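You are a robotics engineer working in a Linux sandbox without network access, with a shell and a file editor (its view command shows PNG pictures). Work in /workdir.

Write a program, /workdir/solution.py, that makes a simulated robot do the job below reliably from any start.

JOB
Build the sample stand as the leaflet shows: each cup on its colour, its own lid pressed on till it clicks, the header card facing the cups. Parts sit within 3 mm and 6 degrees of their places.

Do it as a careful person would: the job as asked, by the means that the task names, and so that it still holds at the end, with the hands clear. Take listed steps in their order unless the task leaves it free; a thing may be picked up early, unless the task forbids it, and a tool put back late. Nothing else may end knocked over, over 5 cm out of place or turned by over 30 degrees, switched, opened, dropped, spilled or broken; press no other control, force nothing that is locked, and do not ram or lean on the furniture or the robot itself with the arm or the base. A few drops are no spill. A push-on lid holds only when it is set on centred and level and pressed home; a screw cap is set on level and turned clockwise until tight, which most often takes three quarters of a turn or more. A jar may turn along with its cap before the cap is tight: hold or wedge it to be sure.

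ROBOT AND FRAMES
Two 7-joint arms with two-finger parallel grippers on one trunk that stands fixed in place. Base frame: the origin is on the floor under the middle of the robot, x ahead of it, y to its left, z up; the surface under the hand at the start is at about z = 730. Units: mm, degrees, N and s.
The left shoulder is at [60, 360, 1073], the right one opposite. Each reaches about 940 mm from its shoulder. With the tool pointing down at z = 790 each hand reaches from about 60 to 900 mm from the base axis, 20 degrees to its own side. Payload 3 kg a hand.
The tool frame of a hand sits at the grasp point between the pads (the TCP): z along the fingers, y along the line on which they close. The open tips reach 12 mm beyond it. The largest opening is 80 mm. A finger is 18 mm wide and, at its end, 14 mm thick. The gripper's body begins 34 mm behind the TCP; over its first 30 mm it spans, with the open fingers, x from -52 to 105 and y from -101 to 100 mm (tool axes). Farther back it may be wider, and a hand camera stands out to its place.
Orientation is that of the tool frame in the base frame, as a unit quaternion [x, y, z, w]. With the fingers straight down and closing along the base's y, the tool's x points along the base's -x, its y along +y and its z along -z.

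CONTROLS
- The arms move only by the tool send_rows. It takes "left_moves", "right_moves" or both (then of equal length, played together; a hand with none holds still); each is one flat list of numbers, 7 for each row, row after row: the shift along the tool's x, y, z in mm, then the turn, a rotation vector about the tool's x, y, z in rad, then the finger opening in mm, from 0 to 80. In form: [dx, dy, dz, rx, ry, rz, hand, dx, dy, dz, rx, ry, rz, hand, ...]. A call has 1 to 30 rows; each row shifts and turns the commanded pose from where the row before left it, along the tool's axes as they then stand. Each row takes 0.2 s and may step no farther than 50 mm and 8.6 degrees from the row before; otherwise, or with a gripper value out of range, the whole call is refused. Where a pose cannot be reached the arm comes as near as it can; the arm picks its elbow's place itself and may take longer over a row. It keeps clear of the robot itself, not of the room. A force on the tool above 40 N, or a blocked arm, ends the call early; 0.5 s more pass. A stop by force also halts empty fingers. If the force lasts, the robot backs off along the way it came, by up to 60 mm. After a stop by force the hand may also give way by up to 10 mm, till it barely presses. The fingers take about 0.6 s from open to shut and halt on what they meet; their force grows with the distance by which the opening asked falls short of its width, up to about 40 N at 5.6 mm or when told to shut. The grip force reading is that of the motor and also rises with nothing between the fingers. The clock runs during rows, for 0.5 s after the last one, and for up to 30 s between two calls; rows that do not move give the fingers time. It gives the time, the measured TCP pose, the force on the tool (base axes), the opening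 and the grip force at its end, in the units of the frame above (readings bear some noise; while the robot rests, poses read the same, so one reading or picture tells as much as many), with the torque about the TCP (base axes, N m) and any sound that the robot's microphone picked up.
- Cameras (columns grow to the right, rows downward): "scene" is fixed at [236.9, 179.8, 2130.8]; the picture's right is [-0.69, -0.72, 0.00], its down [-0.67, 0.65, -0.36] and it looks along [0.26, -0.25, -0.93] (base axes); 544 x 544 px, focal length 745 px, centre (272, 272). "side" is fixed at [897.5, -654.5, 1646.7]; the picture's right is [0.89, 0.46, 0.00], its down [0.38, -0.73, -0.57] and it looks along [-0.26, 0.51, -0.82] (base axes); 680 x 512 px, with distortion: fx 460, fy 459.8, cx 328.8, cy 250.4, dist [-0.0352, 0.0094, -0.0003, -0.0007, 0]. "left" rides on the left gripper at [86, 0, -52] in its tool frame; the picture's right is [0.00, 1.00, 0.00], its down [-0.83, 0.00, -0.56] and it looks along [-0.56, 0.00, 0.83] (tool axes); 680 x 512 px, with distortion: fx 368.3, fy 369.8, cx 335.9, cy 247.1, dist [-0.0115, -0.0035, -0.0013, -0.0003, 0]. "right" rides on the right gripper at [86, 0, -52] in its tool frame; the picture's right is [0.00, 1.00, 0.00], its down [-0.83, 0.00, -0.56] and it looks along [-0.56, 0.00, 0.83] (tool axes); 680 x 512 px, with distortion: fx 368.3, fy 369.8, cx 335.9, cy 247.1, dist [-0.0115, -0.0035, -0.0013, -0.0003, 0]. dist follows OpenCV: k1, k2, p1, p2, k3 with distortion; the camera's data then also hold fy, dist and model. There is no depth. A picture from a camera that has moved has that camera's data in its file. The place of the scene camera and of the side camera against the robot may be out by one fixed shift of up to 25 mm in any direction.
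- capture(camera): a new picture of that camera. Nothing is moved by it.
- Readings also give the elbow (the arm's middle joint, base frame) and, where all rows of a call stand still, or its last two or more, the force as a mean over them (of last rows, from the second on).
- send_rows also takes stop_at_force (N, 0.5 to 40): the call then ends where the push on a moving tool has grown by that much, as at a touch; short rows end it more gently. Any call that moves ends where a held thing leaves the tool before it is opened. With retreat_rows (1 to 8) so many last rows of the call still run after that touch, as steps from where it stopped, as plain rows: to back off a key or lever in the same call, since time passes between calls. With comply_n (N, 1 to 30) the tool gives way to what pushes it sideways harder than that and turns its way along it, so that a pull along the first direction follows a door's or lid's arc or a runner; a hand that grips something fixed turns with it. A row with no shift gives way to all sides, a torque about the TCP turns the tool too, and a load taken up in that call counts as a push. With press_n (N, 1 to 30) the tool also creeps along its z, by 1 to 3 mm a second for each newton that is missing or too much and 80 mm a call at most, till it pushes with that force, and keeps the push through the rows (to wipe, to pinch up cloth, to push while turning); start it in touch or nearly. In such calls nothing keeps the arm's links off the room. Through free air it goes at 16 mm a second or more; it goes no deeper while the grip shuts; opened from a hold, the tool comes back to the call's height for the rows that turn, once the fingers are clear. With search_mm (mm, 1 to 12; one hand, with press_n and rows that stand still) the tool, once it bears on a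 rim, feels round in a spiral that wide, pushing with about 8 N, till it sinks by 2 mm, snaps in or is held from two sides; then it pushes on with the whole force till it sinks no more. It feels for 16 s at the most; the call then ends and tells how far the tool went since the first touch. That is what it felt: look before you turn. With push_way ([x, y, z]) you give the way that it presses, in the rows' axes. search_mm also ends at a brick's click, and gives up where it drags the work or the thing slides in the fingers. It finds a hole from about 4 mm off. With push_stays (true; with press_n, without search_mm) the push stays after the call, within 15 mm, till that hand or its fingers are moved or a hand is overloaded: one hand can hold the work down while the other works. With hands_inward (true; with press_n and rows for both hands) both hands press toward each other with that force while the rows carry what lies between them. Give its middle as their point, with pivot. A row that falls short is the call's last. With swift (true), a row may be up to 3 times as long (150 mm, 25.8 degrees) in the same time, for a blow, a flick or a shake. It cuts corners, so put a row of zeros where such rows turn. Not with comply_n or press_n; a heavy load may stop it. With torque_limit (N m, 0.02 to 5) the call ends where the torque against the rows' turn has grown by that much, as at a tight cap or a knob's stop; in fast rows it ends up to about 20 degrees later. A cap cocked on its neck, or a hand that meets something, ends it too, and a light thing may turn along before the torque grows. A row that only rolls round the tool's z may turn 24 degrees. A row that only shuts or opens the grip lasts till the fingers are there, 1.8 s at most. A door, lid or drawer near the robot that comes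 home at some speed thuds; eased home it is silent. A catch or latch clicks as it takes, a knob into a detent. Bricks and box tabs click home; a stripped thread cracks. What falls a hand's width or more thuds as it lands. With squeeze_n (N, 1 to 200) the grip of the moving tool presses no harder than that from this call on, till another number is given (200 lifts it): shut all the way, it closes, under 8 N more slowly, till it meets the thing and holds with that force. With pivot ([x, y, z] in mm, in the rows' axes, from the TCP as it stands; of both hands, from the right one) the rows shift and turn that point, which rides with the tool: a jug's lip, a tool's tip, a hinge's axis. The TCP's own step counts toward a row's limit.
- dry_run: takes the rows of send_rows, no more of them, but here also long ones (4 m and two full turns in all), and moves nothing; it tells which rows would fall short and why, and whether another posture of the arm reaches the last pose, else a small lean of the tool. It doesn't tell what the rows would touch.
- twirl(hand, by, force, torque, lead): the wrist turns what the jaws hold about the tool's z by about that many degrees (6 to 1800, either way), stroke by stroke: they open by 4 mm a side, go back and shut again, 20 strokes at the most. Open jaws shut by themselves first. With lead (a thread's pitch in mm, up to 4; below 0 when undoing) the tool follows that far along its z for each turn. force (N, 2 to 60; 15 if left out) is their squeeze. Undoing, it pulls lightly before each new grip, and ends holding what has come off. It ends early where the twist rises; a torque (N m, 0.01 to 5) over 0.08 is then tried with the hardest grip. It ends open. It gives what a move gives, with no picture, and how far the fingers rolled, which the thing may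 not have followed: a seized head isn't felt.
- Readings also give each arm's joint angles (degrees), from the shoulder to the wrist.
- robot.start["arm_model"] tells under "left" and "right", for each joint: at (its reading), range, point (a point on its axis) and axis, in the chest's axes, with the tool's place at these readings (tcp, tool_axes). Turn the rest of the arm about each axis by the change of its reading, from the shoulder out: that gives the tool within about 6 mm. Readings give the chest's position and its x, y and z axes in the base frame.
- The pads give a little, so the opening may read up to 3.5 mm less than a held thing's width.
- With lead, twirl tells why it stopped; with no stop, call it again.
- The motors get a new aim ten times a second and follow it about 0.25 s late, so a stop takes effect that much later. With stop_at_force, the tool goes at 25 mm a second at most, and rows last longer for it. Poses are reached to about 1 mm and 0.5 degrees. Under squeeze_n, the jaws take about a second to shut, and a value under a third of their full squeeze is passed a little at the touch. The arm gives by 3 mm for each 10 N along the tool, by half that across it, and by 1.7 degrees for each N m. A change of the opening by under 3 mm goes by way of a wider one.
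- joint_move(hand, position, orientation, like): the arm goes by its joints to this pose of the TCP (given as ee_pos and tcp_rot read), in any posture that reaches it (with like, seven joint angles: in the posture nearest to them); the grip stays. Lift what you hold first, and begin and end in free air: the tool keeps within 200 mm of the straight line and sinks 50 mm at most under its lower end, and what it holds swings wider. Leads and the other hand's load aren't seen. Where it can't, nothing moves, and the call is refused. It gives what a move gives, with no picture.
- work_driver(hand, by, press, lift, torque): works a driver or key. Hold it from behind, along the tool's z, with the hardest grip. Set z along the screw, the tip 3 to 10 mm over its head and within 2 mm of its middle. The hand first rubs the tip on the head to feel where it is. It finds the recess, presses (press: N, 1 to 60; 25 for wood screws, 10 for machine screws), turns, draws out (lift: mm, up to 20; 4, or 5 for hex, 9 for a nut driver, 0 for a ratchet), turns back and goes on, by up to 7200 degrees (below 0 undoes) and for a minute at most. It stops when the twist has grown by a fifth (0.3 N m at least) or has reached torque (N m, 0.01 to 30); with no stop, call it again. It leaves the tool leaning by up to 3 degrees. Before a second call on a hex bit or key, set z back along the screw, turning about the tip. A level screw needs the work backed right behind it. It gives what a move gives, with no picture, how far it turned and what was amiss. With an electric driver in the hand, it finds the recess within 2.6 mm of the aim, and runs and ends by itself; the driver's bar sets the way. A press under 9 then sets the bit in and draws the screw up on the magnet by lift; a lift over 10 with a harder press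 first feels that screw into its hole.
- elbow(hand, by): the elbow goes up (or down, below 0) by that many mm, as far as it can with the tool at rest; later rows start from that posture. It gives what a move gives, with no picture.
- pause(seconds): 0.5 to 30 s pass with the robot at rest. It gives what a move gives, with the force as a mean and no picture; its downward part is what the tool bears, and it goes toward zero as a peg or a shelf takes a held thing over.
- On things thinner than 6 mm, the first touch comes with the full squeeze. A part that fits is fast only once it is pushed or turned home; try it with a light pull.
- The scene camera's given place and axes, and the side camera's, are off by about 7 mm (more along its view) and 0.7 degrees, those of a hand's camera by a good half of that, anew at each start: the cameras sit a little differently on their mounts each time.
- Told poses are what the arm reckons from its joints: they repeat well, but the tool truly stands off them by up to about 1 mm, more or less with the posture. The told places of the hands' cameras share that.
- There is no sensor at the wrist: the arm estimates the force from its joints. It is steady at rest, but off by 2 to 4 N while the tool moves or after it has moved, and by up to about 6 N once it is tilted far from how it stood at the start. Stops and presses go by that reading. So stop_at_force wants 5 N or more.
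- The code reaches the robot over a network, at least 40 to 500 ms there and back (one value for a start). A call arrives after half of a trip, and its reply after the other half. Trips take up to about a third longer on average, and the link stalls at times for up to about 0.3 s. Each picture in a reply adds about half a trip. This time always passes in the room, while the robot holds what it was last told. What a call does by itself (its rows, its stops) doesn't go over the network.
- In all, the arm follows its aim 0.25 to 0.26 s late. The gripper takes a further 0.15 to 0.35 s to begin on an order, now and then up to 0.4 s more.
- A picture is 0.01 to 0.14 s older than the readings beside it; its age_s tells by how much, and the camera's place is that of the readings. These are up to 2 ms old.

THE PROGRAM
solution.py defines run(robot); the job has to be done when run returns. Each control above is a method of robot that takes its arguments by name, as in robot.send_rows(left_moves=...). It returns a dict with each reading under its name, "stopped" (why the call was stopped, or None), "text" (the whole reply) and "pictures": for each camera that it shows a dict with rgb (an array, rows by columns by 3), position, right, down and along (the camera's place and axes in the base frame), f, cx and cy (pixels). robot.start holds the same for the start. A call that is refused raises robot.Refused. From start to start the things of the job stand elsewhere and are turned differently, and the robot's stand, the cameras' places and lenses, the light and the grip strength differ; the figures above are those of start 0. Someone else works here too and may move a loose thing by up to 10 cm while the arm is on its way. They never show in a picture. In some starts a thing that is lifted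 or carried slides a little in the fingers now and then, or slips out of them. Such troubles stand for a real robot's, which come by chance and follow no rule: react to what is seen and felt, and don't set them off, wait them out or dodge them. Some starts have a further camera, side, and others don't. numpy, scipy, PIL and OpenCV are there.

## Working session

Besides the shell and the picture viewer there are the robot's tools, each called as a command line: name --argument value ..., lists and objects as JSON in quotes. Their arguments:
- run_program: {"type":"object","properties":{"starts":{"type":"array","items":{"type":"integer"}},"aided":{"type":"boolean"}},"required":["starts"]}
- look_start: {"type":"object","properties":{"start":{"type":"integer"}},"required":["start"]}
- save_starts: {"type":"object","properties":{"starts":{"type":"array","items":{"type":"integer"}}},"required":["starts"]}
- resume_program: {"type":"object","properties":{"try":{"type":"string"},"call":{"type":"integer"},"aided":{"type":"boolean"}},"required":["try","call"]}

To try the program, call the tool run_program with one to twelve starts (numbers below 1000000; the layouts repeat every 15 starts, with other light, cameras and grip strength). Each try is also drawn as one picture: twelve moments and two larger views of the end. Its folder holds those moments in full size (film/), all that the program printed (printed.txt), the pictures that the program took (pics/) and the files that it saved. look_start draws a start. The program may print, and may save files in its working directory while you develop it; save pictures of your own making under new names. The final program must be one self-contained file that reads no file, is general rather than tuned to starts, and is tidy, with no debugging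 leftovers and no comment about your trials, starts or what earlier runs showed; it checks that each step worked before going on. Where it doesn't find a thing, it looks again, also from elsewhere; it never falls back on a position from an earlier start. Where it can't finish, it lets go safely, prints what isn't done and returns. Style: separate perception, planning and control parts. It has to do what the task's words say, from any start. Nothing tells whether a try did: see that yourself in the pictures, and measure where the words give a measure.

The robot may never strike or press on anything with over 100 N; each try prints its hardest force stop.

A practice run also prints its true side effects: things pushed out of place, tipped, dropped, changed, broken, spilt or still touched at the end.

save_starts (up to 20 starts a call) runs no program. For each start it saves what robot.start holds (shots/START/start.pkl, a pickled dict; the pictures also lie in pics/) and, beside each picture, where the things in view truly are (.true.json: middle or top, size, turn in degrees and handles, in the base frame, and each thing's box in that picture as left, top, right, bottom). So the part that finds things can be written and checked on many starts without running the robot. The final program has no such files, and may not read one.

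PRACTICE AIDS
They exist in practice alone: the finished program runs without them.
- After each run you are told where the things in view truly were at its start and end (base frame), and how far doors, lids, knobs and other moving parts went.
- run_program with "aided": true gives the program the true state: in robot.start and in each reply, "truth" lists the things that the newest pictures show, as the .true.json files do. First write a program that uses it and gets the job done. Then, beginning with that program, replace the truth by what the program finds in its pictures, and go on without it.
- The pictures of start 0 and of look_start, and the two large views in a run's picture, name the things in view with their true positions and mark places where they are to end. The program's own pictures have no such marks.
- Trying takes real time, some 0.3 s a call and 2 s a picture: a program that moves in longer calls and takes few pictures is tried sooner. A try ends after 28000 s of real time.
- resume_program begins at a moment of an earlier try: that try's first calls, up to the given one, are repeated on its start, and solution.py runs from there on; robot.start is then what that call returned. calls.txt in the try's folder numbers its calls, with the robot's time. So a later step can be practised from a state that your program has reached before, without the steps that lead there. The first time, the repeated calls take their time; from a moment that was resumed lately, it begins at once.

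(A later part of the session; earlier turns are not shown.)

```bash
cd /workdir; cat src/e_plan.py
```

```text
# ======================================================================================
# Planning: grips, reach, clearance and routes
# ======================================================================================

SIDES = {'left': 1, 'right': -1}
DOWN = turn('y', 180)
ARM_LENGTH, WRIST_BEHIND, WRIST_OFFSET = 719.0, 207.0, 88.0
ROLL_MIDDLE, ROLL_RANGE = -45.0, 166.0
FINGER_TIP, FINGER_HALF = 12.0, 9.0
PEG_RUN_UP = PEG_HALF + 20


def shoulder(side):
    return np.array([60.0, 360.0 * SIDES[side], 1073.0])


def wrist(side, tool):
    """Where the wrist joint is, and the way from the tool's axis to it."""
    axis = tool[:3, 2]
    behind = tool[:3, 3] - WRIST_BEHIND * axis
    way = shoulder(side) - behind
    way -= (way @ axis) * axis
    way /= np.linalg.norm(way)
    return behind + WRIST_OFFSET * way, way


def reach_margin(side, tool):
    return ARM_LENGTH - np.linalg.norm(wrist(side, tool)[0] - shoulder(side))


def roll(side, tool):
    """The last joint's turn from the middle of its range, counted about the vertical."""
    x, y, _ = wrist(side, tool)[1] @ tool[:3, :3]
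    return wrap(np.degrees(np.arctan2(y, x)) - SIDES[side] * ROLL_MIDDLE)


def heading(side, tool, near):
    """The tool's yaw, unwrapped the way the wrist has to turn if its roll is near a given one."""
    x, y, _ = tool[:3, 3] - shoulder(side)
    return np.degrees(np.arctan2(y, x)) + near + wrap(roll(side, tool) - near)


def lean_and_yaw(tool):
    """The smallest turn (a rotation vector) from straight down to the tool's axis, and the yaw that remains."""
    axis = np.cross(tool[:3, 2], [0, 0, 1])
    lean = axis / max(np.linalg.norm(axis), 1e-9) * (180 - tilt_of(tool))
    return lean, yaw_of(twist([0, 0, 0, *-lean]) @ tool @ DOWN)


def route(side, start, goal, height, start_roll=None, step=120.0):
    """Poses up to a height, straight across with the wrist turning the way in which it is free, and down."""
    up, over = (shift(z=max(0.0, height - pose[2, 3])) @ pose for pose in (start, goal))
    start_roll = roll(side, start) if start_roll is None else start_roll
    winding = heading(side, over, roll(side, goal)) - heading(side, up, start_roll)
    (first_lean, first_yaw), (last_lean, last_yaw) = lean_and_yaw(start), lean_and_yaw(goal)
    yaw = winding + wrap(last_yaw - first_yaw - winding)
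    count = int(max(abs(yaw) * 3, gap(up, over)[0]) / step) + 2
    steps = np.linspace([*up[:3, 3], *first_lean, first_yaw], [*over[:3, 3], *last_lean, first_yaw + yaw], count)
    return [twist(step[:6]) @ turn('z', step[6]) @ DOWN for step in steps] + [goal]


def sledge_path(start, goal):
    """Poses by which the card drags its holder along: it can only turn it, and push it at right angles."""
    x, y, _ = (goal - start)[:3, 3]
    length, first = np.hypot(x, y), yaw_of(start)
    square = first + wrap(np.degrees(np.arctan2(y, x)) + 90 - first, 180)
    last = square + wrap(yaw_of(goal) - square)
    keys = np.array([[0, first], [0, square], [1, square], [1, last]])
    path = []
    for before, after in zip(keys, keys[1:]):
        count = int(np.max(np.abs(after - before) * [length / 15, 1 / 8])) + 1
        for share, yaw in np.linspace(before, after, count + 1)[1:]:
            path.append(flat(*(start[:3, 3] + share * np.array([x, y, 0])), yaw))
    return path


def surface(xs, ys, zs, step):
    """Points on the surface of a box."""
    points = lattice(*(np.linspace(lo, hi, int(np.ceil(abs(hi - lo) / step)) + 1) for lo, hi in (xs, ys, zs)))
    return points[((points == points.min(0)) | (points == points.max(0))).any(1)]


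HAND_POINTS = np.vstack([surface(span(24), span(101), (-46, -34), 12), surface(span(31), span(101), (-100, -56), 15),
                         surface((-52, -25), span(17), (-80, -40), 14), surface((68, 105), span(14), (-75, -35), 14),
                         surface(span(50), span(101), (-145, -115), 30), lattice((42, 55), [0], (-58, -72)),
                         *(ring(52, z, 16) for z in range(-250, -99, 25))])
SLEDGE_POINTS = np.vstack([surface(span(80), span(2.5), (0, 30), 10), surface(span(40), span(25), (-2, 15), 10)])
BALL = np.vstack([ring(np.cos(a), np.sin(a), 12) for a in np.radians([-75, -45, -15, 15])])


def finger_points(opening):
    tip = surface(span(FINGER_HALF), (0, 14), (-5, FINGER_TIP), 4.7)
    shank = np.vstack([surface(span(10), (y - 10, y), (z, z), 5) for y, z in ((17, -10), (20, -15), (23.5, -20), (27, -26))])
    finger = np.r_[tip, shank] + [0, opening / 2, 0]
    return np.r_[finger, finger * [1, -1, 1]]


@dataclass
class Grip:
    """The tool's pose in a part's frame. A rough grip serves only to bring the part nearer.
    With a run-up, the part goes into its place along its y from so far away."""
    tool: np.ndarray
    width: float
    cost: float = 0.0
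    rough: bool = False
    run_up: float = 0.0


def both_ways(*values):
    return [0] + [sign * value for value in values for sign in (1, -1)]


def from_above(x, y, floor, yaw, lean=0.0):
    """A tool pose over a point with the fingertips down to a floor, leaning about the closing axis."""
    sin, cos = np.sin(np.radians(lean)), np.cos(np.radians(lean))
    return flat(x, y, floor + FINGER_TIP * cos + FINGER_HALF * abs(sin), yaw) @ DOWN @ turn('y', lean)


def grips(thing):
    """The ways to hold a part, leaving out those that its symmetries give."""
    if thing.kind == 'upright':
        return [Grip(flat(0, 0, height, yaw) @ DOWN @ turn('y', lean), width, cost + abs(lean) / 6)
                for yaw, height, width, cost in ((90, 39, 17.6, 0), (0, 44, 21.7, 1.5)) for lean in both_ways(10, 20)]
    if thing.kind == 'shelf':
        return [Grip(from_above(x, 0, 0.7, yaw + half), width, cost)
                for x, yaw, width, cost in ((-4, 0, 57.8, 0), (21.7, 90, 25.5, 6)) for half in (0, 180)]
    if thing.kind == 'peg':
        found = [Grip(from_above(0, -21.5, 0.7, yaw), PEG_SIDE, cost, run_up=PEG_RUN_UP) for yaw, cost in ((-90, 0), (90, 2))]
        for lean in both_ways(10, 20, 28, 34, 39, 44):
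            found += [Grip(from_above(0, y, 0.7, 90, lean), PEG_SIDE, abs(lean) / 8 + abs(y) / 15, True) for y in both_ways(12, 23)]
            found.append(Grip(from_above(0, 0, 0.7, 0, lean), 2 * PEG_HALF, abs(lean) / 8 + 3, True))
        return found
    if thing.kind == 'cup':
        height = max(SHELF_TOP - BASE_TOP + FINGER_TIP + 2.5, CUP_HEIGHT[thing.colour] - 4)
        return [Grip(flat(0, 0, height + abs(lean) / 8) @ DOWN @ turn('y', lean), 2 * CUP_RADIUS[thing.colour],
                     abs(lean) / 5, abs(lean) > 10) for lean in both_ways(8, 18)]
    if thing.kind == 'lid':
        return [Grip(from_above(0, 0, 0.7, 0, lean), 2 * LID_RADIUS[thing.colour], abs(lean) / 5, lean != 0)
                for lean in both_ways(8, 15, 24)]
    return [Grip(flat(x, 0, CARD_HEIGHT - 10, yaw) @ DOWN @ turn('y', lean), 5.0, abs(x) / 30 + abs(lean) / 8)
            for x in both_ways(35, 65) for yaw in (0, 180) for lean in both_ways(15, 30)]


def symmetries(thing):
    return [turn('z', yaw) for yaw in range(0, 360, thing.shape.period or 15)]


@dataclass
class Pick:
    """How a hand takes a part: it comes down to a pose, and shuts there or at a second one."""
    side: str
    grip: Grip
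    tool: np.ndarray
    opening: float
    cost: float
    second: np.ndarray = None


@dataclass
class Plan:
    """A pick, the poses through which the part then goes, and the parts that have to make way first."""
    thing: Thing
    pick: Pick
    path: list
    cost: float
    obstacles: list = ()

    @property
    def target(self):
        return self.path[-1]


class Planner:
    """Chooses arm, grip and wrist turn so that a part can be taken and set down without touching anything."""

    def __init__(self, things, surroundings, level):
        self.things, self.surroundings, self.level = things, surroundings, level

    def room(self, points, ignore=()):
        """How far the points are from the parts and the surroundings."""
        least = self.surroundings.distance(points).min()
        for thing in self.things:
            if thing.pose is not None and thing not in ignore:
                near = points[np.linalg.norm(points - thing.middle, axis=1) < thing.radius + 25]
                if len(near):
                    least = min(least, thing.shape.distance(apply(inverse(thing.pose), near)).min())
        return min(least, 25.0)

    def clearance(self, side, tool, opening, thing, ignore=()):
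        """The least room round the hand while it comes straight down to a pose at which it holds the thing."""
        rise = lattice([0], [0], (0, 14, 28, 45, 70))[:, None]
        joint = wrist(side, tool)[0]
        forearm = (shoulder(side) + [0, 0, 150] - joint) / 730
        body = np.vstack([apply(tool, HAND_POINTS), *(joint + 62 * BALL + length * forearm for length in (0, 60, 120))])
        fingers = apply(tool, finger_points(opening))
        return min(self.room((fingers + rise).reshape(-1, 3), [thing, *ignore]),
                   self.room((body + rise[::2]).reshape(-1, 3), [thing, *ignore]) - 4, body[:, 2].min() - self.level - 4)

    def cost(self, side, tool, opening, thing, ignore=()):
        """How awkward a pose is; infinite where it can't be taken. With the tool leaning far, the elbow's
        swing widens the wrist's range."""
        margin, spare = reach_margin(side, tool), ROLL_RANGE - abs(roll(side, tool))
        if margin < (0 if spare > -6 else 10) or (spare < 10 and tilt_of(tool) > 155):
            return np.inf
        room = self.clearance(side, tool, opening, thing, ignore)
        if room < 1.0:
            return np.inf
        return (max(0, 35 - margin) ** 2 / 300 + max(0, 42 - spare) ** 2 / 250 + max(0, 16 - room) ** 2 / 30
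                + max(0, -SIDES[side] * tool[1, 3]) / 200)

    def placing_cost(self, side, pose, grip, thing, ignore):
        return max(self.cost(side, pose @ shift(y=-back) @ grip.tool, grip.width + 8, thing, ignore)
                   for back in {0, grip.run_up / 2, grip.run_up})

    def picks(self, thing, side, grip, ignore=()):
        """The ways to take the part with this grip. Fingers that come askew turn a peg or an upright
        straight as they shut."""
        skews = [0]
        if thing.kind in ('peg', 'upright') and (grip.width < 20 or grip.rough):
            skews = both_ways(9, 18, 27, 36) if grip.width < 20 else both_ways(5, 10)
        found = []
        for symmetry in symmetries(thing):
            tool, ways = thing.pose @ symmetry @ grip.tool, []
            for skew, (play, extra) in itertools.product(skews, ((14, 0), (6, 2))):
                cost = grip.cost + abs(skew) / 6 + extra
                if cost < min((way.cost for way in ways), default=np.inf):
                    angle, centre = np.radians(abs(skew)), shift(*tool[:3, 3])
                    opening = min(80, grip.width / np.cos(angle) + 2 * FINGER_HALF * np.tan(angle) + play)
                    askew = centre @ turn('z', skew) @ inverse(centre) @ tool
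                    ways.append(Pick(side, grip, askew, opening, cost + self.cost(side, askew, opening, thing, ignore)))
            if thing.kind == 'card':
                ways += self.tipping_picks(thing, side, grip)
            found.append(min(ways, key=lambda way: way.cost))
        return [way for way in found if np.isfinite(way.cost)]

    def tipping_picks(self, card, side, grip):
        """A hand that leans outward reaches farther; it then tips card and holder toward itself."""
        toward = np.sign(apply(inverse(card.pose), shoulder(side))[1])
        edge, top = shift(0, toward * HOLDER_HALF, -CARD_SEAT), shift(*grip.tool[:3, 3])
        found = []
        for angle in range(3, 22, 3):
            tool = card.pose @ top @ turn('x', -toward * 1.5 * angle) @ inverse(top) @ grip.tool
            second = card.pose @ edge @ turn('x', -toward * angle) @ inverse(edge) @ grip.tool
            opening = 17 + 0.6 * angle
            cost = max(self.cost(side, pose, opening, card) for pose in (tool, second))
            found.append(Pick(side, grip, tool, opening, grip.cost + 1 + angle / 3 + cost, second))
        return found

    def plans(self, thing, targets, ignore=(), rough=False):
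        """The plans that bring a part to one of the (pose, cost) targets, the cheapest first."""
        found = []
        for grip in sorted(grips(thing), key=lambda grip: grip.cost):
            if (grip.rough and not rough) or grip.cost > min((plan.cost for plan in found), default=np.inf) + 1:
                continue
            for side in SIDES:
                picks = self.picks(thing, side, grip)
                places = [(extra + self.placing_cost(side, pose, grip, thing, ignore), pose)
                          for pose, extra in targets if picks]
                pairs = [Plan(thing, pick, [pose], pick.cost + cost
                              + abs(roll(side, pick.tool) - roll(side, pose @ grip.tool)) / 300)
                         for pick in picks for cost, pose in places if np.isfinite(cost)]
                found += sorted(pairs, key=lambda plan: plan.cost)[:3]
        return sorted(found, key=lambda plan: plan.cost)

    def carrying_height(self, side, start, start_roll, goal, load):
        """The lowest height of the tool at which the hand and the points of its load clear all on their way."""
        points = np.vstack([HAND_POINTS, finger_points(30), load])
        hang = max((pose[2, 3] - apply(pose, points)[:, 2].min()) for pose in (start, goal))
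        for height in self.level + hang + np.arange(75, 160, 20):
            swept = np.vstack([apply(pose, points) for pose in route(side, start, goal, height, start_roll, 30.0)[:-1]])
            if self.room(swept) > 14:
                break
        return height

    def free_spots(self, thing):
        """Places on the table with room round the part that both arms reach, the roomiest first."""
        spots = lattice(range(380, 740, 24), range(-288, 289, 24), [self.level + 8])
        room = self.surroundings.distance(spots)
        for other in self.things:
            if other is not thing and other.pose is not None:
                height = other.middle[2] - self.level
                room = np.minimum(room, other.shape.distance(apply(inverse(other.pose), spots + [0, 0, height - 8])) - height / 2)
        margins = np.array([min(reach_margin(side, shift(*spot) @ DOWN) for side in SIDES) for spot in spots])
        merit = np.minimum(room, thing.radius + 55) + np.minimum(margins, 40)
        order = [i for i in np.argsort(-merit) if room[i] > thing.radius + 8 and margins[i] > 5]
        kept = []
        for spot in spots[order]:
            if all(np.linalg.norm(spot - other) > 60 for other in kept):
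                kept.append(spot)
        return [shift(x, y, self.level) for x, y, _ in kept]

    def best_picks(self, thing, ignore=()):
        """The few easiest ways to take a part at all."""
        found = []
        for grip in sorted(grips(thing), key=lambda grip: grip.cost):
            if grip.cost < min((pick.cost for pick in found), default=np.inf) + 1:
                found += [pick for side in SIDES for pick in self.picks(thing, side, grip, ignore)]
        return sorted(found, key=lambda pick: pick.cost)[:4]

    def relays(self, thing, targets, ignore=()):
        """Plans that set the part down where a second plan can take it to its target."""
        here = thing.pose
        for spot in self.free_spots(thing)[:6] if self.best_picks(thing) else ():
            stops = []
            for yaw in range(0, thing.shape.period or 1, 45):
                thing.pose = spot @ turn('z', yaw)
                onward = self.plans(thing, targets, ignore)
                if onward:
                    stops += [(thing.pose @ symmetry, onward[0].cost) for symmetry in symmetries(thing)]
            thing.pose = here
            found = self.plans(thing, stops, rough=True) if stops else []
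            if found:
                return found
        return []

    def asides(self, thing, path):
        """Plans that set a part down away from a path."""
        spots = [spot for spot in self.free_spots(thing) if min(gap(spot, pose)[0] for pose in path) > 130]
        return self.plans(thing, [(spot @ symmetry, 0) for spot in spots[:3] for symmetry in symmetries(thing)], rough=True)

    def unblockings(self, thing, targets, ignore, loose):
        """Plans that set aside a loose part which keeps the hands from this one or from its targets."""
        places = [thing.pose, *(pose for pose, _ in targets[:4])]
        for other in sorted(loose, key=lambda other: min(gap(other.pose, pose)[0] for pose in places))[:4]:
            here, other.pose = other.pose, None
            helps = self.plans(thing, targets, ignore) or self.relays(thing, targets, ignore)
            other.pose = here
            if helps and (found := self.asides(other, places)):
                return found
        return []

    def drags(self, card, holder, goals):
        """Plans that drag the card in its holder to one of the (pose, cost) goals."""
        lids = [t for t in self.things if t.kind == 'lid' and t.pose is not None and t.seat is None]
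        least = min(8, self.room(apply(card.pose, SLEDGE_POINTS), [card, holder, *lids]) - 1)
        courses = []
        for goal, cost in goals:
            path = sledge_path(card.pose, goal)
            swept = np.vstack([apply(pose, SLEDGE_POINTS) for pose in path])
            if self.room(swept, [card, holder, *lids]) > least:
                obstacles = [lid for lid in lids if lid.shape.distance(apply(inverse(lid.pose), swept)).min() < 10]
                courses.append((cost + len(path) / 6 + 3 * len(obstacles), path, obstacles))
        picks = [pick for grip in grips(card) if grip.cost < 2.5 for side in SIDES
                 for pick in self.picks(card, side, grip) if pick.second is None]
        found = []
        for cost, path, obstacles in sorted(courses, key=lambda course: course[0]):
            for pick in picks:
                worst = max(self.cost(pick.side, pose @ pick.grip.tool, pick.opening, card) for pose in path[::-3])
                if np.isfinite(worst):
                    found.append(Plan(card, pick, path, cost + pick.cost + worst, obstacles))
            if len(found) > 8:
                break
        return sorted(found, key=lambda plan: plan.cost)

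    def clearings(self, thing, card, holder):
        """Plans that drag the card out of the way to a part."""
        picks = self.best_picks(thing, [card, holder])
        here, goals = card.pose, []
        for distance, bearing, yaw in itertools.product(range(50, 251, 40), range(0, 360, 30), range(-90, 91, 30)):
            goal = here @ turn('z', bearing) @ shift(distance) @ turn('z', yaw - bearing)
            if picks and goal[0, 3] < here[0, 3] + 20:
                card.pose = goal
                goals.append((goal, min(self.cost(p.side, p.tool, p.opening, thing, [holder]) for p in picks)))
        card.pose = here
        return self.drags(card, holder, [(goal, cost) for goal, cost in goals if np.isfinite(cost)])
```

```bash
cd /workdir; cat src/g_job.py
```

```text
# ======================================================================================
# The job: keeping track of the parts, and taking and setting them down
# ======================================================================================

TABLE, TRAVEL_HEIGHT = 730.0, 215.0
PARKING = (400, 520, 1020, 0)
SURVEY = ((400, 400, 1000, 0), (400, 110, 1000, 0), (650, 110, 1000, 0), (650, 400, 1000, 0),
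          (810, 430, 1040, -90), (560, 300, 960, -90), (660, 170, 980, -165))
SECOND_LOOK = ((420, 300, 960, -165), (560, 420, 960, -165), (720, 300, 1000, 0), (520, 250, 960, 45), (720, 150, 1000, -90))
SQUEEZES = {'upright': 30, 'shelf': 200, 'peg': 20, 'cup': 1, 'lid': 20, 'card': 30}
CUP_DENT = 5.0
UP = np.array([0.0, 0.0, 1.0])


def mirrored(side, x, y, z, yaw):
    """A pose of the left hand, pointing down, or its mirror image for the right one."""
    return flat(x, SIDES[side] * y, z, SIDES[side] * yaw) @ DOWN


def raised(pose, height):
    return shift(z=height) @ pose


def misfit(thing, pose, goal):
    """How far any point of a part is from where it would be at the goal."""
    if not thing.shape.period:
        goal = goal @ turn('z', yaw_of(inverse(goal) @ pose))
    corners = thing.shape.corners()
    return np.linalg.norm(apply(pose, corners) - apply(goal, corners), axis=1).max()


@dataclass
class Hold:
    """A part between an arm's fingers: its pose in the tool frame, where it came from, and the shift
    that frees it from the opening into which it is going."""
    arm: Arm
    thing: Thing
    held: np.ndarray
    width: float
    origin: np.ndarray
    way_out: np.ndarray = None

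    @property
    def pose(self):
        return self.arm.pose @ self.held

    @property
    def shape(self):
        if self.thing.kind != 'cup':
            return self.thing.shape
        return Squeezed(self.thing.shape, min(1.0, (self.arm.width + 1) / self.width))

    @property
    def filled(self):
        """Whether the fingers stand as far apart as the part asks."""
        return 0.75 * self.width - 1.5 < self.arm.width < self.width + 2

    def tool_for(self, pose):
        return pose @ inverse(self.held)


class Workbench:
    """What is where, and the looking and moving that all steps share."""

    def __init__(self, robot):
        self.link = Link(robot)
        self.arms = {side: Arm(self.link, side) for side in SIDES}
        self.base, self.shelf = Thing('base', base_shape()), Thing('shelf', shelf_shape())
        self.card, self.holder = Thing('card', card_shape()), Thing('holder', holder_shape())
        self.uprights = [Thing('upright', upright_shape()) for _ in range(2)]
        self.pegs = [Thing('peg', peg_shape()) for _ in range(2)]
        self.cups = [Thing('cup', cup_shape(colour), colour) for colour in COLOURS]
        self.lids = [Thing('lid', lid_shape(colour), colour) for colour in COLOURS]
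        self.parts = [self.base, self.shelf, self.card, *self.cups, *self.uprights, *self.lids, *self.pegs]
        self.things = [*self.parts, self.holder]
        self.level, self.planner, self.hold, self.card_home, self.dragged = TABLE, None, None, None, False

    # ---- seeing ----

    def tour(self, views):
        """Pictures of the table from both hands."""
        pictures = []
        for arm in self.arms.values():
            own = []
            for view in views:
                self.travel(arm, mirrored(arm.side, *view))
                own.append(arm.look())
            if arm.camera.table_tint is None:
                calibrate_on_fingers(arm.camera, own[:3])
                learn_table_tint(arm.camera, own, self.level)
            pictures += own
        return pictures

    def survey(self):
        """Finds the stand and all loose parts anew, and maps what else stands about."""
        for thing in self.loose():
            thing.pose = None
        pictures = []
        for views in (SURVEY, SECOND_LOOK):
            pictures += self.tour(views)
            self.find_stand(pictures)
            for thing in self.loose():
                if thing.pose is None:
                    self.find_on_table(thing, pictures)
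            if all(thing.pose is not None for thing in self.parts):
                break
        if self.base.pose is None:
            raise Trouble('the base is not to be seen')
        for thing in self.parts:
            if thing.seat is not None and not self.see(thing, pictures, SEATED).good(0.45):
                self.find_on_table(thing, pictures)
        if self.planner is None:
            self.level += adjust(pictures, [thing for thing in self.things if thing.pose is not None])
        self.planner = Planner(self.things, Surroundings(pictures, self.things, self.level), self.level)

    def loose(self):
        return [thing for thing in self.parts if thing.seat is None and thing is not self.base]

    def find_stand(self, pictures):
        stand = self.stand()
        backing, stand.pose = find(stand, pictures, [], self.level)
        if backing > 0.3:
            if self.planner is None:
                self.level += adjust(pictures, [stand], (10, 8, 6, 4, 3, 2))
            self.move_stand(stand.pose)

    def find_on_table(self, thing, pictures):
        last, thing.pose = thing.pose, None
        backing, pose = find(thing, pictures, self.parts if thing is self.card else self.things, self.level)
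        if backing > (0.3 if thing.seat is None else 1.0):
            thing.pose, thing.seat = pose, None
            if thing is self.card:
                self.stand_card(pose)
        else:
            thing.pose = last

    def stand_card(self, pose):
        """Notes where the card stands in its holder, and the holder's first place."""
        self.card.pose, self.holder.pose = pose, flat(*pose[:2, 3], self.level, yaw_of(pose))
        if self.card_home is None:
            self.card_home = pose

    def stand(self):
        """The base with all that is mounted on it."""
        members = [(self.base.shape, np.eye(4))] + [(t.shape, t.seat) for t in self.things if t.seat is not None]
        return Thing('stand', Group(members), pose=self.base.pose)

    def move_stand(self, pose):
        self.base.pose = pose
        for thing in self.things:
            if thing.seat is not None:
                thing.pose = pose @ thing.seat

    def see(self, thing, pictures, spread):
        """Fits a part that is not in the hand to pictures."""
        others = [] if thing.kind == 'stand' else known(self.things, thing)
        if self.hold is not None:
            others.append((self.hold.shape, pictures[0].hand @ self.hold.held))
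        return confirm(thing, thing.pose, pictures, others, spread)

    def see_stand(self, picture):
        fit = self.see(self.stand(), [picture], STAND_AT_REST)
        if not fit.good(0.4):
            raise Trouble('the stand is not where it was')
        self.move_stand(fit.pose)

    def see_hold(self, roughly=False):
        """Measures how the part sits in the fingers. Where that need not be known, their opening is proof enough."""
        hold, picture = self.hold, self.hold.arm.look()
        others = blockers(picture, hold.thing.shape, hold.pose, self.things)
        fit = fit_in_hand(hold.shape, hold.held, picture, others, SOFT_IN_HAND if hold.thing.kind == 'cup' else IN_HAND)
        if not hold.filled or not (fit.good(0.4) or roughly):
            raise Trouble(f'the {hold.thing} is not in the fingers as it was taken')
        if fit.good(0.4):
            hold.held = fit.pose
        return picture

    # ---- moving ----

    def make_way(self, arm):
        for other in self.arms.values():
            if other is not arm:
                self.park(other)

    def choose(self, plans):
        """The cheapest plan that the robot's own reckoning agrees with."""
        height = self.level + TRAVEL_HEIGHT
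        for plan in plans[:6]:
            arm, tool = self.arms[plan.pick.side], plan.pick.tool
            self.make_way(arm)
            if arm.reaches(arm.route(tool, height) + route(arm.side, tool, plan.target @ plan.pick.grip.tool, height)):
                return plan
        return plans[0]

    def travel(self, arm, goal, above=0.0):
        """Takes a hand, with what it holds, over all things to a pose or to so far above it."""
        self.make_way(arm)
        end = raised(goal, above)
        if np.linalg.norm((end - arm.pose)[:2, 3]) < 15 and gap(end, arm.pose)[1] < 10:
            arm.move(end, step=15)
        elif self.hold is None:
            arm.move(*arm.route(goal, max(end[2, 3], self.level + TRAVEL_HEIGHT))[:-1], end)
        else:
            corners = self.hold.thing.shape.corners()
            load = apply(self.hold.held, surface(*zip(corners.min(0), corners.max(0)), 12))
            height = self.planner.carrying_height(arm.side, arm.pose, arm.roll, goal, load)
            arm.move(*arm.route(goal, max(end[2, 3], height))[:-1], end, step=30)

    def park(self, arm):
        goal = mirrored(arm.side, *PARKING)
        if gap(arm.pose, goal)[0] > 30:
            arm.move(*arm.route(goal, self.level + TRAVEL_HEIGHT))

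    def take(self, thing, pick):
        """Looks at the part from near by, brings the fingers round it and shuts them."""
        arm = self.arms[pick.side]
        arm.opening = pick.opening
        self.travel(arm, pick.tool, 65)
        fit = self.see(thing, [arm.look()], STANDING)
        if not fit.good():
            raise Trouble(f'the {thing} is not where it was')
        correction = fit.pose @ inverse(thing.pose)
        tool, thing.pose = correction @ pick.tool, fit.pose
        clear = apply(thing.pose, thing.shape.corners())[:, 2].max() - tool[2, 3] + FINGER_TIP + 8
        arm.move(raised(tool, clear + 12), step=20)
        arm.settle(raised(tool, clear), 6 * UP, tolerance=0.8, tries=2)
        if arm.feel(UP * (tool - arm.pose)[2, 3], 7) > 2.5:
            raise Trouble(f'the fingers met something on the way to the {thing}')
        if pick.second is not None:
            arm.move(correction @ pick.second, step=3)
        arm.shut(SQUEEZES[thing.kind], pick.grip.width - CUP_DENT if thing.kind == 'cup' else 0.0)
        held = inverse(pick.grip.tool)
        hold = Hold(arm, thing, held, pick.grip.width, thing.pose if thing is self.card else arm.pose @ held)
        if not hold.filled:
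            raise Trouble(f'the fingers missed the {thing}')
        self.hold, thing.pose, thing.seat = hold, None, None

    def lift(self):
        self.hold.arm.slide(25 * self.hold.pose[:3, 2], step=8)

    def let_go(self):
        hold, self.hold = self.hold, None
        hold.thing.pose = hold.pose
        hold.arm.open(hold.width + 8)
        hold.arm.slide(20 * UP, step=8)
        hold.arm.slide(40 * UP)

    def lag(self, goal, way):
        """How far the held part still is from a pose, along a direction."""
        return (goal - self.hold.pose)[:3, 3] @ way

    def line_up(self, goal, way, depth, point=(0, 0, 0), tolerance=0.35):
        """Brings a point of the held part in front of an opening that begins so far before the goal."""
        hold = self.hold
        hold.arm.settle(shift(*-(depth + 3) * way) @ hold.tool_for(goal), -6 * way, apply(hold.held, point), tolerance)
        hold.way_out = -(depth + 6) * way

    def plug_in(self, goal, depth):
        """Pushes the held part down into an opening, and feels round for it where it bears on the rim."""
        self.line_up(goal, -UP, depth)
        if self.hold.arm.feel((self.lag(goal, -UP) + 2) * -UP) > 3.5:
            for _ in range(2):
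                if self.lag(goal, -UP) > 1.5:
                    self.hold.arm.press(-UP, 9, search_mm=3)

    def back_out(self):
        way_out, self.hold.way_out = self.hold.way_out, None
        if way_out is not None:
            self.hold.arm.slide(way_out, step=6, comply_n=4)

    def set_down(self, pose):
        hold = self.hold
        self.travel(hold.arm, hold.tool_for(pose), 50)
        if hold.thing is self.card:
            self.plug_in(pose, HOLDER_TOP - CARD_SEAT)
        else:
            hold.arm.feel((self.lag(pose, -UP) - 0.5) * -UP, 5)
        self.let_go()
        hold.thing.pose = flat(*hold.thing.pose[:2, 3], pose[2, 3], yaw_of(hold.thing.pose))

    def relay(self, plan):
        self.take(plan.thing, plan.pick)
        self.lift()
        self.see_hold(plan.thing.kind == 'peg')
        self.set_down(plan.target)

    def drag(self, plan):
        """Drags the card along in its holder."""
        for obstacle in plan.obstacles:
            plans = self.planner.asides(obstacle, [self.card.pose, *plan.path])
            if not plans:
                raise Trouble(f'the {obstacle} is in the way of the card')
            self.relay(self.choose(plans))
        self.take(self.card, plan.pick)
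        self.see_hold()
        hold = self.hold
        hold.arm.move(*(raised(hold.tool_for(pose), 2.5) for pose in [hold.origin, *plan.path]), step=8)
        hold.arm.slide(-2 * UP)
        self.let_go()
        self.dragged = True
        self.stand_card(flat(*self.card.pose[:2, 3], self.level + CARD_SEAT, yaw_of(self.card.pose)))

    def fetch(self, thing, seats, ignore=()):
        """Takes the part so that it can go to one of the seats. Returns that seat."""
        if thing.pose is None:
            raise Trouble(f'the {thing} is not to be seen')
        targets = [(self.base.pose @ seat @ symmetry, 0) for seat in seats for symmetry in symmetries(thing)]
        for _ in range(5):
            if plans := self.planner.plans(thing, targets, ignore):
                plan = self.choose(plans)
                self.take(thing, plan.pick)
                self.lift()
                return inverse(self.base.pose) @ plan.target
            movable = [t for t in self.loose() if t.pose is not None and t not in (thing, self.card, self.shelf)]
            if plans := (self.planner.relays(thing, targets, ignore)
                         or self.planner.unblockings(thing, targets, ignore, movable)):
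                self.relay(self.choose(plans))
            elif self.card.pose is not None and (plans := self.planner.clearings(thing, self.card, self.holder)):
                self.drag(self.choose(plans))
            else:
                break
        raise Trouble(f'no hand can take the {thing} to its place')

    def still_held(self):
        """Whether the part is still between the fingers. The grip for a cup stays open without it."""
        hold = self.hold
        hold.arm.still(4)
        if hold.filled and hold.thing.kind == 'cup':
            return fit_in_hand(hold.shape, hold.held, hold.arm.look(), (), SOFT_IN_HAND).good(0.35)
        return hold.filled

    def free_hands(self):
        """Puts back what a hand still holds, and takes both hands away."""
        if self.hold is not None and self.still_held():
            self.back_out()
            self.set_down(self.hold.origin)
        self.hold = None
        for arm in self.arms.values():
            arm.open(max(arm.opening, arm.width + 10))
            self.park(arm)
```

```bash
cd /workdir; cat src/h_steps.py dev/log.py; cat dev/build.sh
```

```text
# ======================================================================================
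# The job: the leaflet's steps
# ======================================================================================

class Assembly(Workbench):

    def aim(self, seat, receiver):
        """Measures the held part and the stand. Returns the seat, moved by the play of the part that offers it."""
        picture = self.see_hold()
        self.see_stand(picture)
        if receiver is None:
            return seat
        fit, before = self.see(receiver, [picture], PLAY), receiver.seat
        if not fit.good(0.3, 0):
            raise Trouble(f'the {receiver} is not where it was')
        if fit.good():
            receiver.pose, receiver.seat = fit.pose, inverse(self.base.pose) @ fit.pose
        return receiver.seat @ inverse(before) @ seat

    def mount(self, seat, offset, set_in, receiver=None):
        """Sets the held part in its seat from an offset, and lets go only when it is seen to sit right."""
        hold = self.hold
        for tries_left in (2, 1, 0):
            self.travel(hold.arm, shift(*offset) @ hold.tool_for(self.base.pose @ seat))
            seat = self.aim(seat, receiver)
            doubt = set_in(self.base.pose @ seat)
            self.see_stand(self.see_hold())
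            if misfit(hold.thing, hold.pose, self.base.pose @ seat) < 2.5 and not (doubt and tries_left):
                self.let_go()
                return self.check_seated(hold.thing, seat, hold.arm)
            self.back_out()
        raise Trouble(f'the {hold.thing} does not go into its place')

    def check_seated(self, thing, seat, arm):
        """Looks whether a part has stayed in its seat; in doubt, also from another side."""
        pictures = []
        for _ in range(2):
            if pictures:
                arm.move(raised(arm.pose, 40), raised(arm.pose @ turn('z', np.copysign(60, roll(arm.side, arm.pose))), 40))
            pictures.append(arm.look())
            fit = self.see(thing, pictures, SEATED)
            if fit.good(0.45) and misfit(thing, fit.pose, self.base.pose @ seat) < 3:
                thing.pose, thing.seat = fit.pose, inverse(self.base.pose) @ fit.pose
                return
        raise Trouble(f'the {thing} has not stayed in its place')

    def plug(self, seat, depth):
        self.mount(seat, (depth + 15) * UP, lambda goal: self.plug_in(goal, depth))

    @staticmethod
    def vacant(seats, things):
        return [seat for seat in seats if all(t.seat is None or gap(seat, t.seat)[0] > 50 for t in things)]

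    def fit_upright(self, upright):
        seats = [flat(x, ROW_Y, MORTISE_FLOOR) for x in span(MORTISE_X)]
        self.plug(self.fetch(upright, self.vacant(seats, self.uprights)), BASE_TOP - MORTISE_FLOOR)

    def fit_shelf(self, shelf):
        first, second = sorted((apply(t.seat, [0, 0, SHOULDER]) for t in self.uprights), key=lambda point: point[0])
        x, y, _ = second - first
        seat = flat(*(first + second)[:2] / 2, MORTISE_FLOOR + SHOULDER, np.degrees(np.arctan2(y, x)))
        self.plug(self.fetch(shelf, [seat], self.uprights), UPRIGHT_HEIGHT - SHOULDER)

    def fit_peg(self, peg):
        seats = [flat(*t.seat[:2, 3], MORTISE_FLOOR + CROSS_HOLE_Z - PEG_SIDE / 2, yaw_of(t.seat)) for t in self.uprights]
        seat = self.fetch(peg, self.vacant(seats, self.pegs), [self.shelf, *self.uprights])
        upright = min(self.uprights, key=lambda upright: gap(upright.seat, seat)[0])
        self.mount(seat, 8 * UP - PEG_RUN_UP * (self.base.pose @ seat)[:3, 1], self.push_peg, upright)

    def push_peg(self, goal):
        """Nothing stops a peg at its place, and the stand slides easily, so it goes by distance alone."""
        way = goal[:3, 1]
        self.line_up(goal, way, PEG_HALF + 11, (0, PEG_HALF, 0))
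        for _ in range(3):
            if self.lag(goal, way) > 1:
                self.hold.arm.feel((self.lag(goal, way) + 0.4) * way)

    def place_cup(self, cup):
        seat = self.fetch(cup, [flat(*apply(self.shelf.seat, [DOT_X[cup.colour], 0, 0])[:2], BASE_TOP)], [self.shelf])
        self.mount(seat, (SHELF_TOP - BASE_TOP + 15) * UP, self.lower_cup)

    def lower_cup(self, goal):
        self.line_up(goal, -UP, SHELF_TOP - BASE_TOP, tolerance=0.6)
        self.hold.arm.feel(self.lag(goal, -UP) * -UP)

    def press_lid(self, lid):
        cup, height = self.cups[COLOURS.index(lid.colour)], CUP_HEIGHT[lid.colour]
        seat = self.fetch(lid, [flat(*apply(cup.seat, [0, 0, height])[:2], BASE_TOP + height - LID_OVERLAP)], [cup])
        self.mount(seat, (LID_OVERLAP + 20) * UP, self.snap_lid, cup)

    def snap_lid(self, goal):
        """Presses ever harder till the lid snaps on. Returns True if no snap was heard."""
        hold, snaps = self.hold, self.link.snaps
        self.line_up(goal, -UP, LID_OVERLAP)
        hold.arm.feel(-10 * UP, 5, step=2)
        for force in (14, 22, 30):
            hold.arm.press(-UP, force, 1.0)
            if self.link.snaps > snaps:
                return False
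        return True

    def fit_card(self, card):
        if card.pose is not None and self.dragged and (plans := self.planner.drags(card, self.holder, [(self.card_home, 0)])):
            self.drag(self.choose(plans))
            self.dragged = False
        self.plug(self.fetch(card, [shift(0, SLOT_Y, SLOT_FLOOR)], [self.holder]), BASE_TOP - SLOT_FLOOR)

    def steps(self):
        return ([(self.fit_upright, t) for t in self.uprights] + [(self.fit_shelf, self.shelf)]
                + [(self.fit_peg, t) for t in self.pegs] + [(self.place_cup, t) for t in self.cups]
                + [(self.press_lid, t) for t in self.lids] + [(self.fit_card, self.card)])

    def pending(self):
        return [(step, thing) for step, thing in self.steps() if thing.seat is None]

    def build(self):
        """Does the steps in their order. After any trouble it frees the hands and looks over the table again."""
        troubles, in_order = Counter(), False
        while self.pending():
            try:
                if not in_order:
                    self.free_hands()
                    self.survey()
                    in_order = True
                step, thing = self.pending()[0]
                step(thing)
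            except Trouble as trouble:
                print(f'Trouble: {trouble}.')
                thing, in_order = self.pending()[0][1], False
                troubles[thing] += 1
                if troubles[thing] > 4:
                    break


def run(robot):
    job = Assembly(robot)
    for action in (job.build, job.free_hands):
        try:
            action()
        except (Trouble, robot.Refused) as trouble:
            print(f'Stopped: {trouble}.')
    missing = [str(thing) for _, thing in job.pending()]
    print(f'Not in place: {", ".join(missing)}.' if missing else 'The stand is built.')


# ---- development only ----
import pickle as _pk, time as _time
np.set_printoptions(precision=2, suppress=True, linewidth=200)
_T0 = _time.time(); _N = [0]; _C = [0]
import builtins as _bi
_LOG = open('log.txt', 'w')
def note(*a): _bi.print(f'[c{_C[0]} p{_N[0]} {_time.time()-_T0:.0f}s]', *a, flush=True, file=_LOG)
def print(*a): note(*a); _bi.print(f'[c{_C[0]}]', str(a[0])[:90])
def _wrap(cls, name, after):
    old = getattr(cls, name) if isinstance(cls, type) else cls[name]
    def new(*a, **k):
        r = old(*a, **k); after(r, *a, **k); return r
    setattr(cls, name, new) if isinstance(cls, type) else cls.__setitem__(name, new)
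def _call(r, self, control, **k):
    _C[0] += 1
    extra = [l for l in r['text'].split('\n') if l and not l.startswith(('left_', 'right_', 'time_s', 'chest')) and 'joints allow' not in l and not l.startswith('stops so far')]
    extra = [l.replace("the force on the tool changed by as much as was asked; the commanded pose now lies on the row's line, as far along as the tool got", 'touch') for l in extra]
    if control != 'capture' and extra and extra != ['every row is in reach']: note(' ', control, {a: b for a, b in k.items() if 'moves' not in a and a != 'push_way'}, ' | '.join(extra)[:260])
_wrap(Link, 'call', _call)
def _look(p, self):
    _N[0] += 1
    _pk.dump(dict(rgb=cv2.imencode('.png', p.rgb)[1], told=p.told, tool=p.tool, opening=p.opening, side=self.side, corr=self.camera.correction, tint=self.camera.table_tint, focal=p.focal, centre=p.centre, dist=p.distortion), open(f'p{_N[0]}.pkl', 'wb'))
_wrap(Arm, 'look', _look)
_B = []
_wrap(Workbench, '__init__', lambda r, self, *a: _B.append(self))
def _dump(tag, thing, start, fit):
    _pk.dump(dict(kind=thing.kind, colour=thing.colour, start=start, pose=fit.pose, members=[(k, c, t.seat) for t in _B[0].things if t.seat is not None for k, c in [(t.kind, t.colour)]] if thing.kind == 'stand' else None), open(f'f{_N[0]}_{tag}_{thing.kind}.pkl', 'wb'))
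    note(' ', tag, thing, f'agree {fit.agreement:.2f}/{fit.points}', 'moved', untwist(inverse(start) @ fit.pose) if tag == 'see' else untwist(fit.pose @ inverse(start)))
_wrap(globals(), 'confirm', lambda r, thing, pose, *a, **k: _dump('see', thing, pose, r))
_F = []
_wrap(globals(), 'fit_in_hand', lambda r, shape, held, *a, **k: _F.append((held, r)))
_oldsee = Workbench.see_hold
def _see(self, *a, **k):
    hold = self.hold
    try: return _oldsee(self, *a, **k)
    finally:
        if _F: _dump('hand', hold.thing, *_F.pop()); note('    width', hold.arm.width)
Workbench.see_hold = _see
_wrap(globals(), 'misfit', lambda r, thing, pose, goal: note('  misfit', thing, round(r, 2), untwist(inverse(goal) @ pose)))
_wrap(globals(), 'find', lambda r, thing, *a: note('  find', thing, round(r[0], 2), None if r[1] is None else (r[1][:3, 3].round(1), round(yaw_of(r[1]), 1))))
_wrap(Arm, 'press', lambda r, self, way, force, *a, **k: note('  press', force, r, self.pose[:3, 3], 'F', self.force, 'w', self.width))
_wrap(Arm, 'settle', lambda r, self, goal, *a, **k: note('  settle', untwist(inverse(goal) @ self.pose)))
_wrap(Arm, 'feel', lambda r, self, goal, *a, **k: note('  feel short', round(r, 2), 'F', self.force))
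_wrap(Arm, 'reaches', lambda r, self, *a: r or note('  NOT REACHED'))
_wrap(Arm, 'shut', lambda r, self, *f: note('  shut', self.width, self.read('finger_force')))
_oldtake = Workbench.take
def _take(self, thing, pick):
    note('TAKE', thing, pick.side, 'cost', round(pick.cost, 1), 'at', pick.tool[:3, 3].round(), 'lean', round(180 - tilt_of(pick.tool)), 'roll', round(roll(pick.side, pick.tool)), 'w', pick.grip.width, round(pick.opening), 'rough' if pick.grip.rough else '', 'TIP' if pick.second is not None else '')
    return _oldtake(self, thing, pick)
Workbench.take = _take
_wrap(Assembly, 'check_seated', lambda r, self, *a: save_state(self, str(_C[0])))
_wrap(Workbench, 'lift', lambda r, self: note('  lifted', self.hold.thing, self.hold.arm.width, self.hold.arm.read('finger_force')))
_wrap(Workbench, 'survey', lambda r, self: save_state(self, str(_C[0])))
def save_state(b, name):
    _pk.dump(dict(level=b.level, home=b.card_home, dragged=b.dragged, poses=[(t.pose, t.seat) for t in b.things], heights=b.planner.surroundings.heights, cams={s: (a.camera.correction, a.camera.table_tint, a.camera.told_mount, a.opening) for s, a in b.arms.items()}), open(f'state_{name}.pkl', 'wb'))
    note('STATE', name)
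def load_state(b, blob):
    S = _pk.loads(blob); b.level = S['level']; b.card_home = S['home']; b.dragged = S.get('dragged', False)
    for t, (p, s) in zip(b.things, S['poses']): t.pose, t.seat = p, s
    for s, a in b.arms.items():
        a.camera.correction, a.camera.table_tint, m, a.opening = S['cams'][s]; a.camera.mounts = [untwist(m)] * 7
    U = Surroundings.__new__(Surroundings); U.origin = np.array([200.0, -760.0, b.level]); U.heights = S['heights']
    U.room = 8 * (ndimage.distance_transform_edt(~(8 * np.arange(42) < U.heights[..., None])) - 0.5)
    b.planner = Planner(b.things, U, b.level)
#!/bin/bash
# build.sh [extra dev file]: concatenates the modules
cd /workdir; cat src/[a-y]_*.py > dev/core.py
if [ -n "$1" ]; then cat dev/core.py "$@" > solution.py; else cp dev/core.py solution.py; fi
python3 -m py_compile solution.py
```

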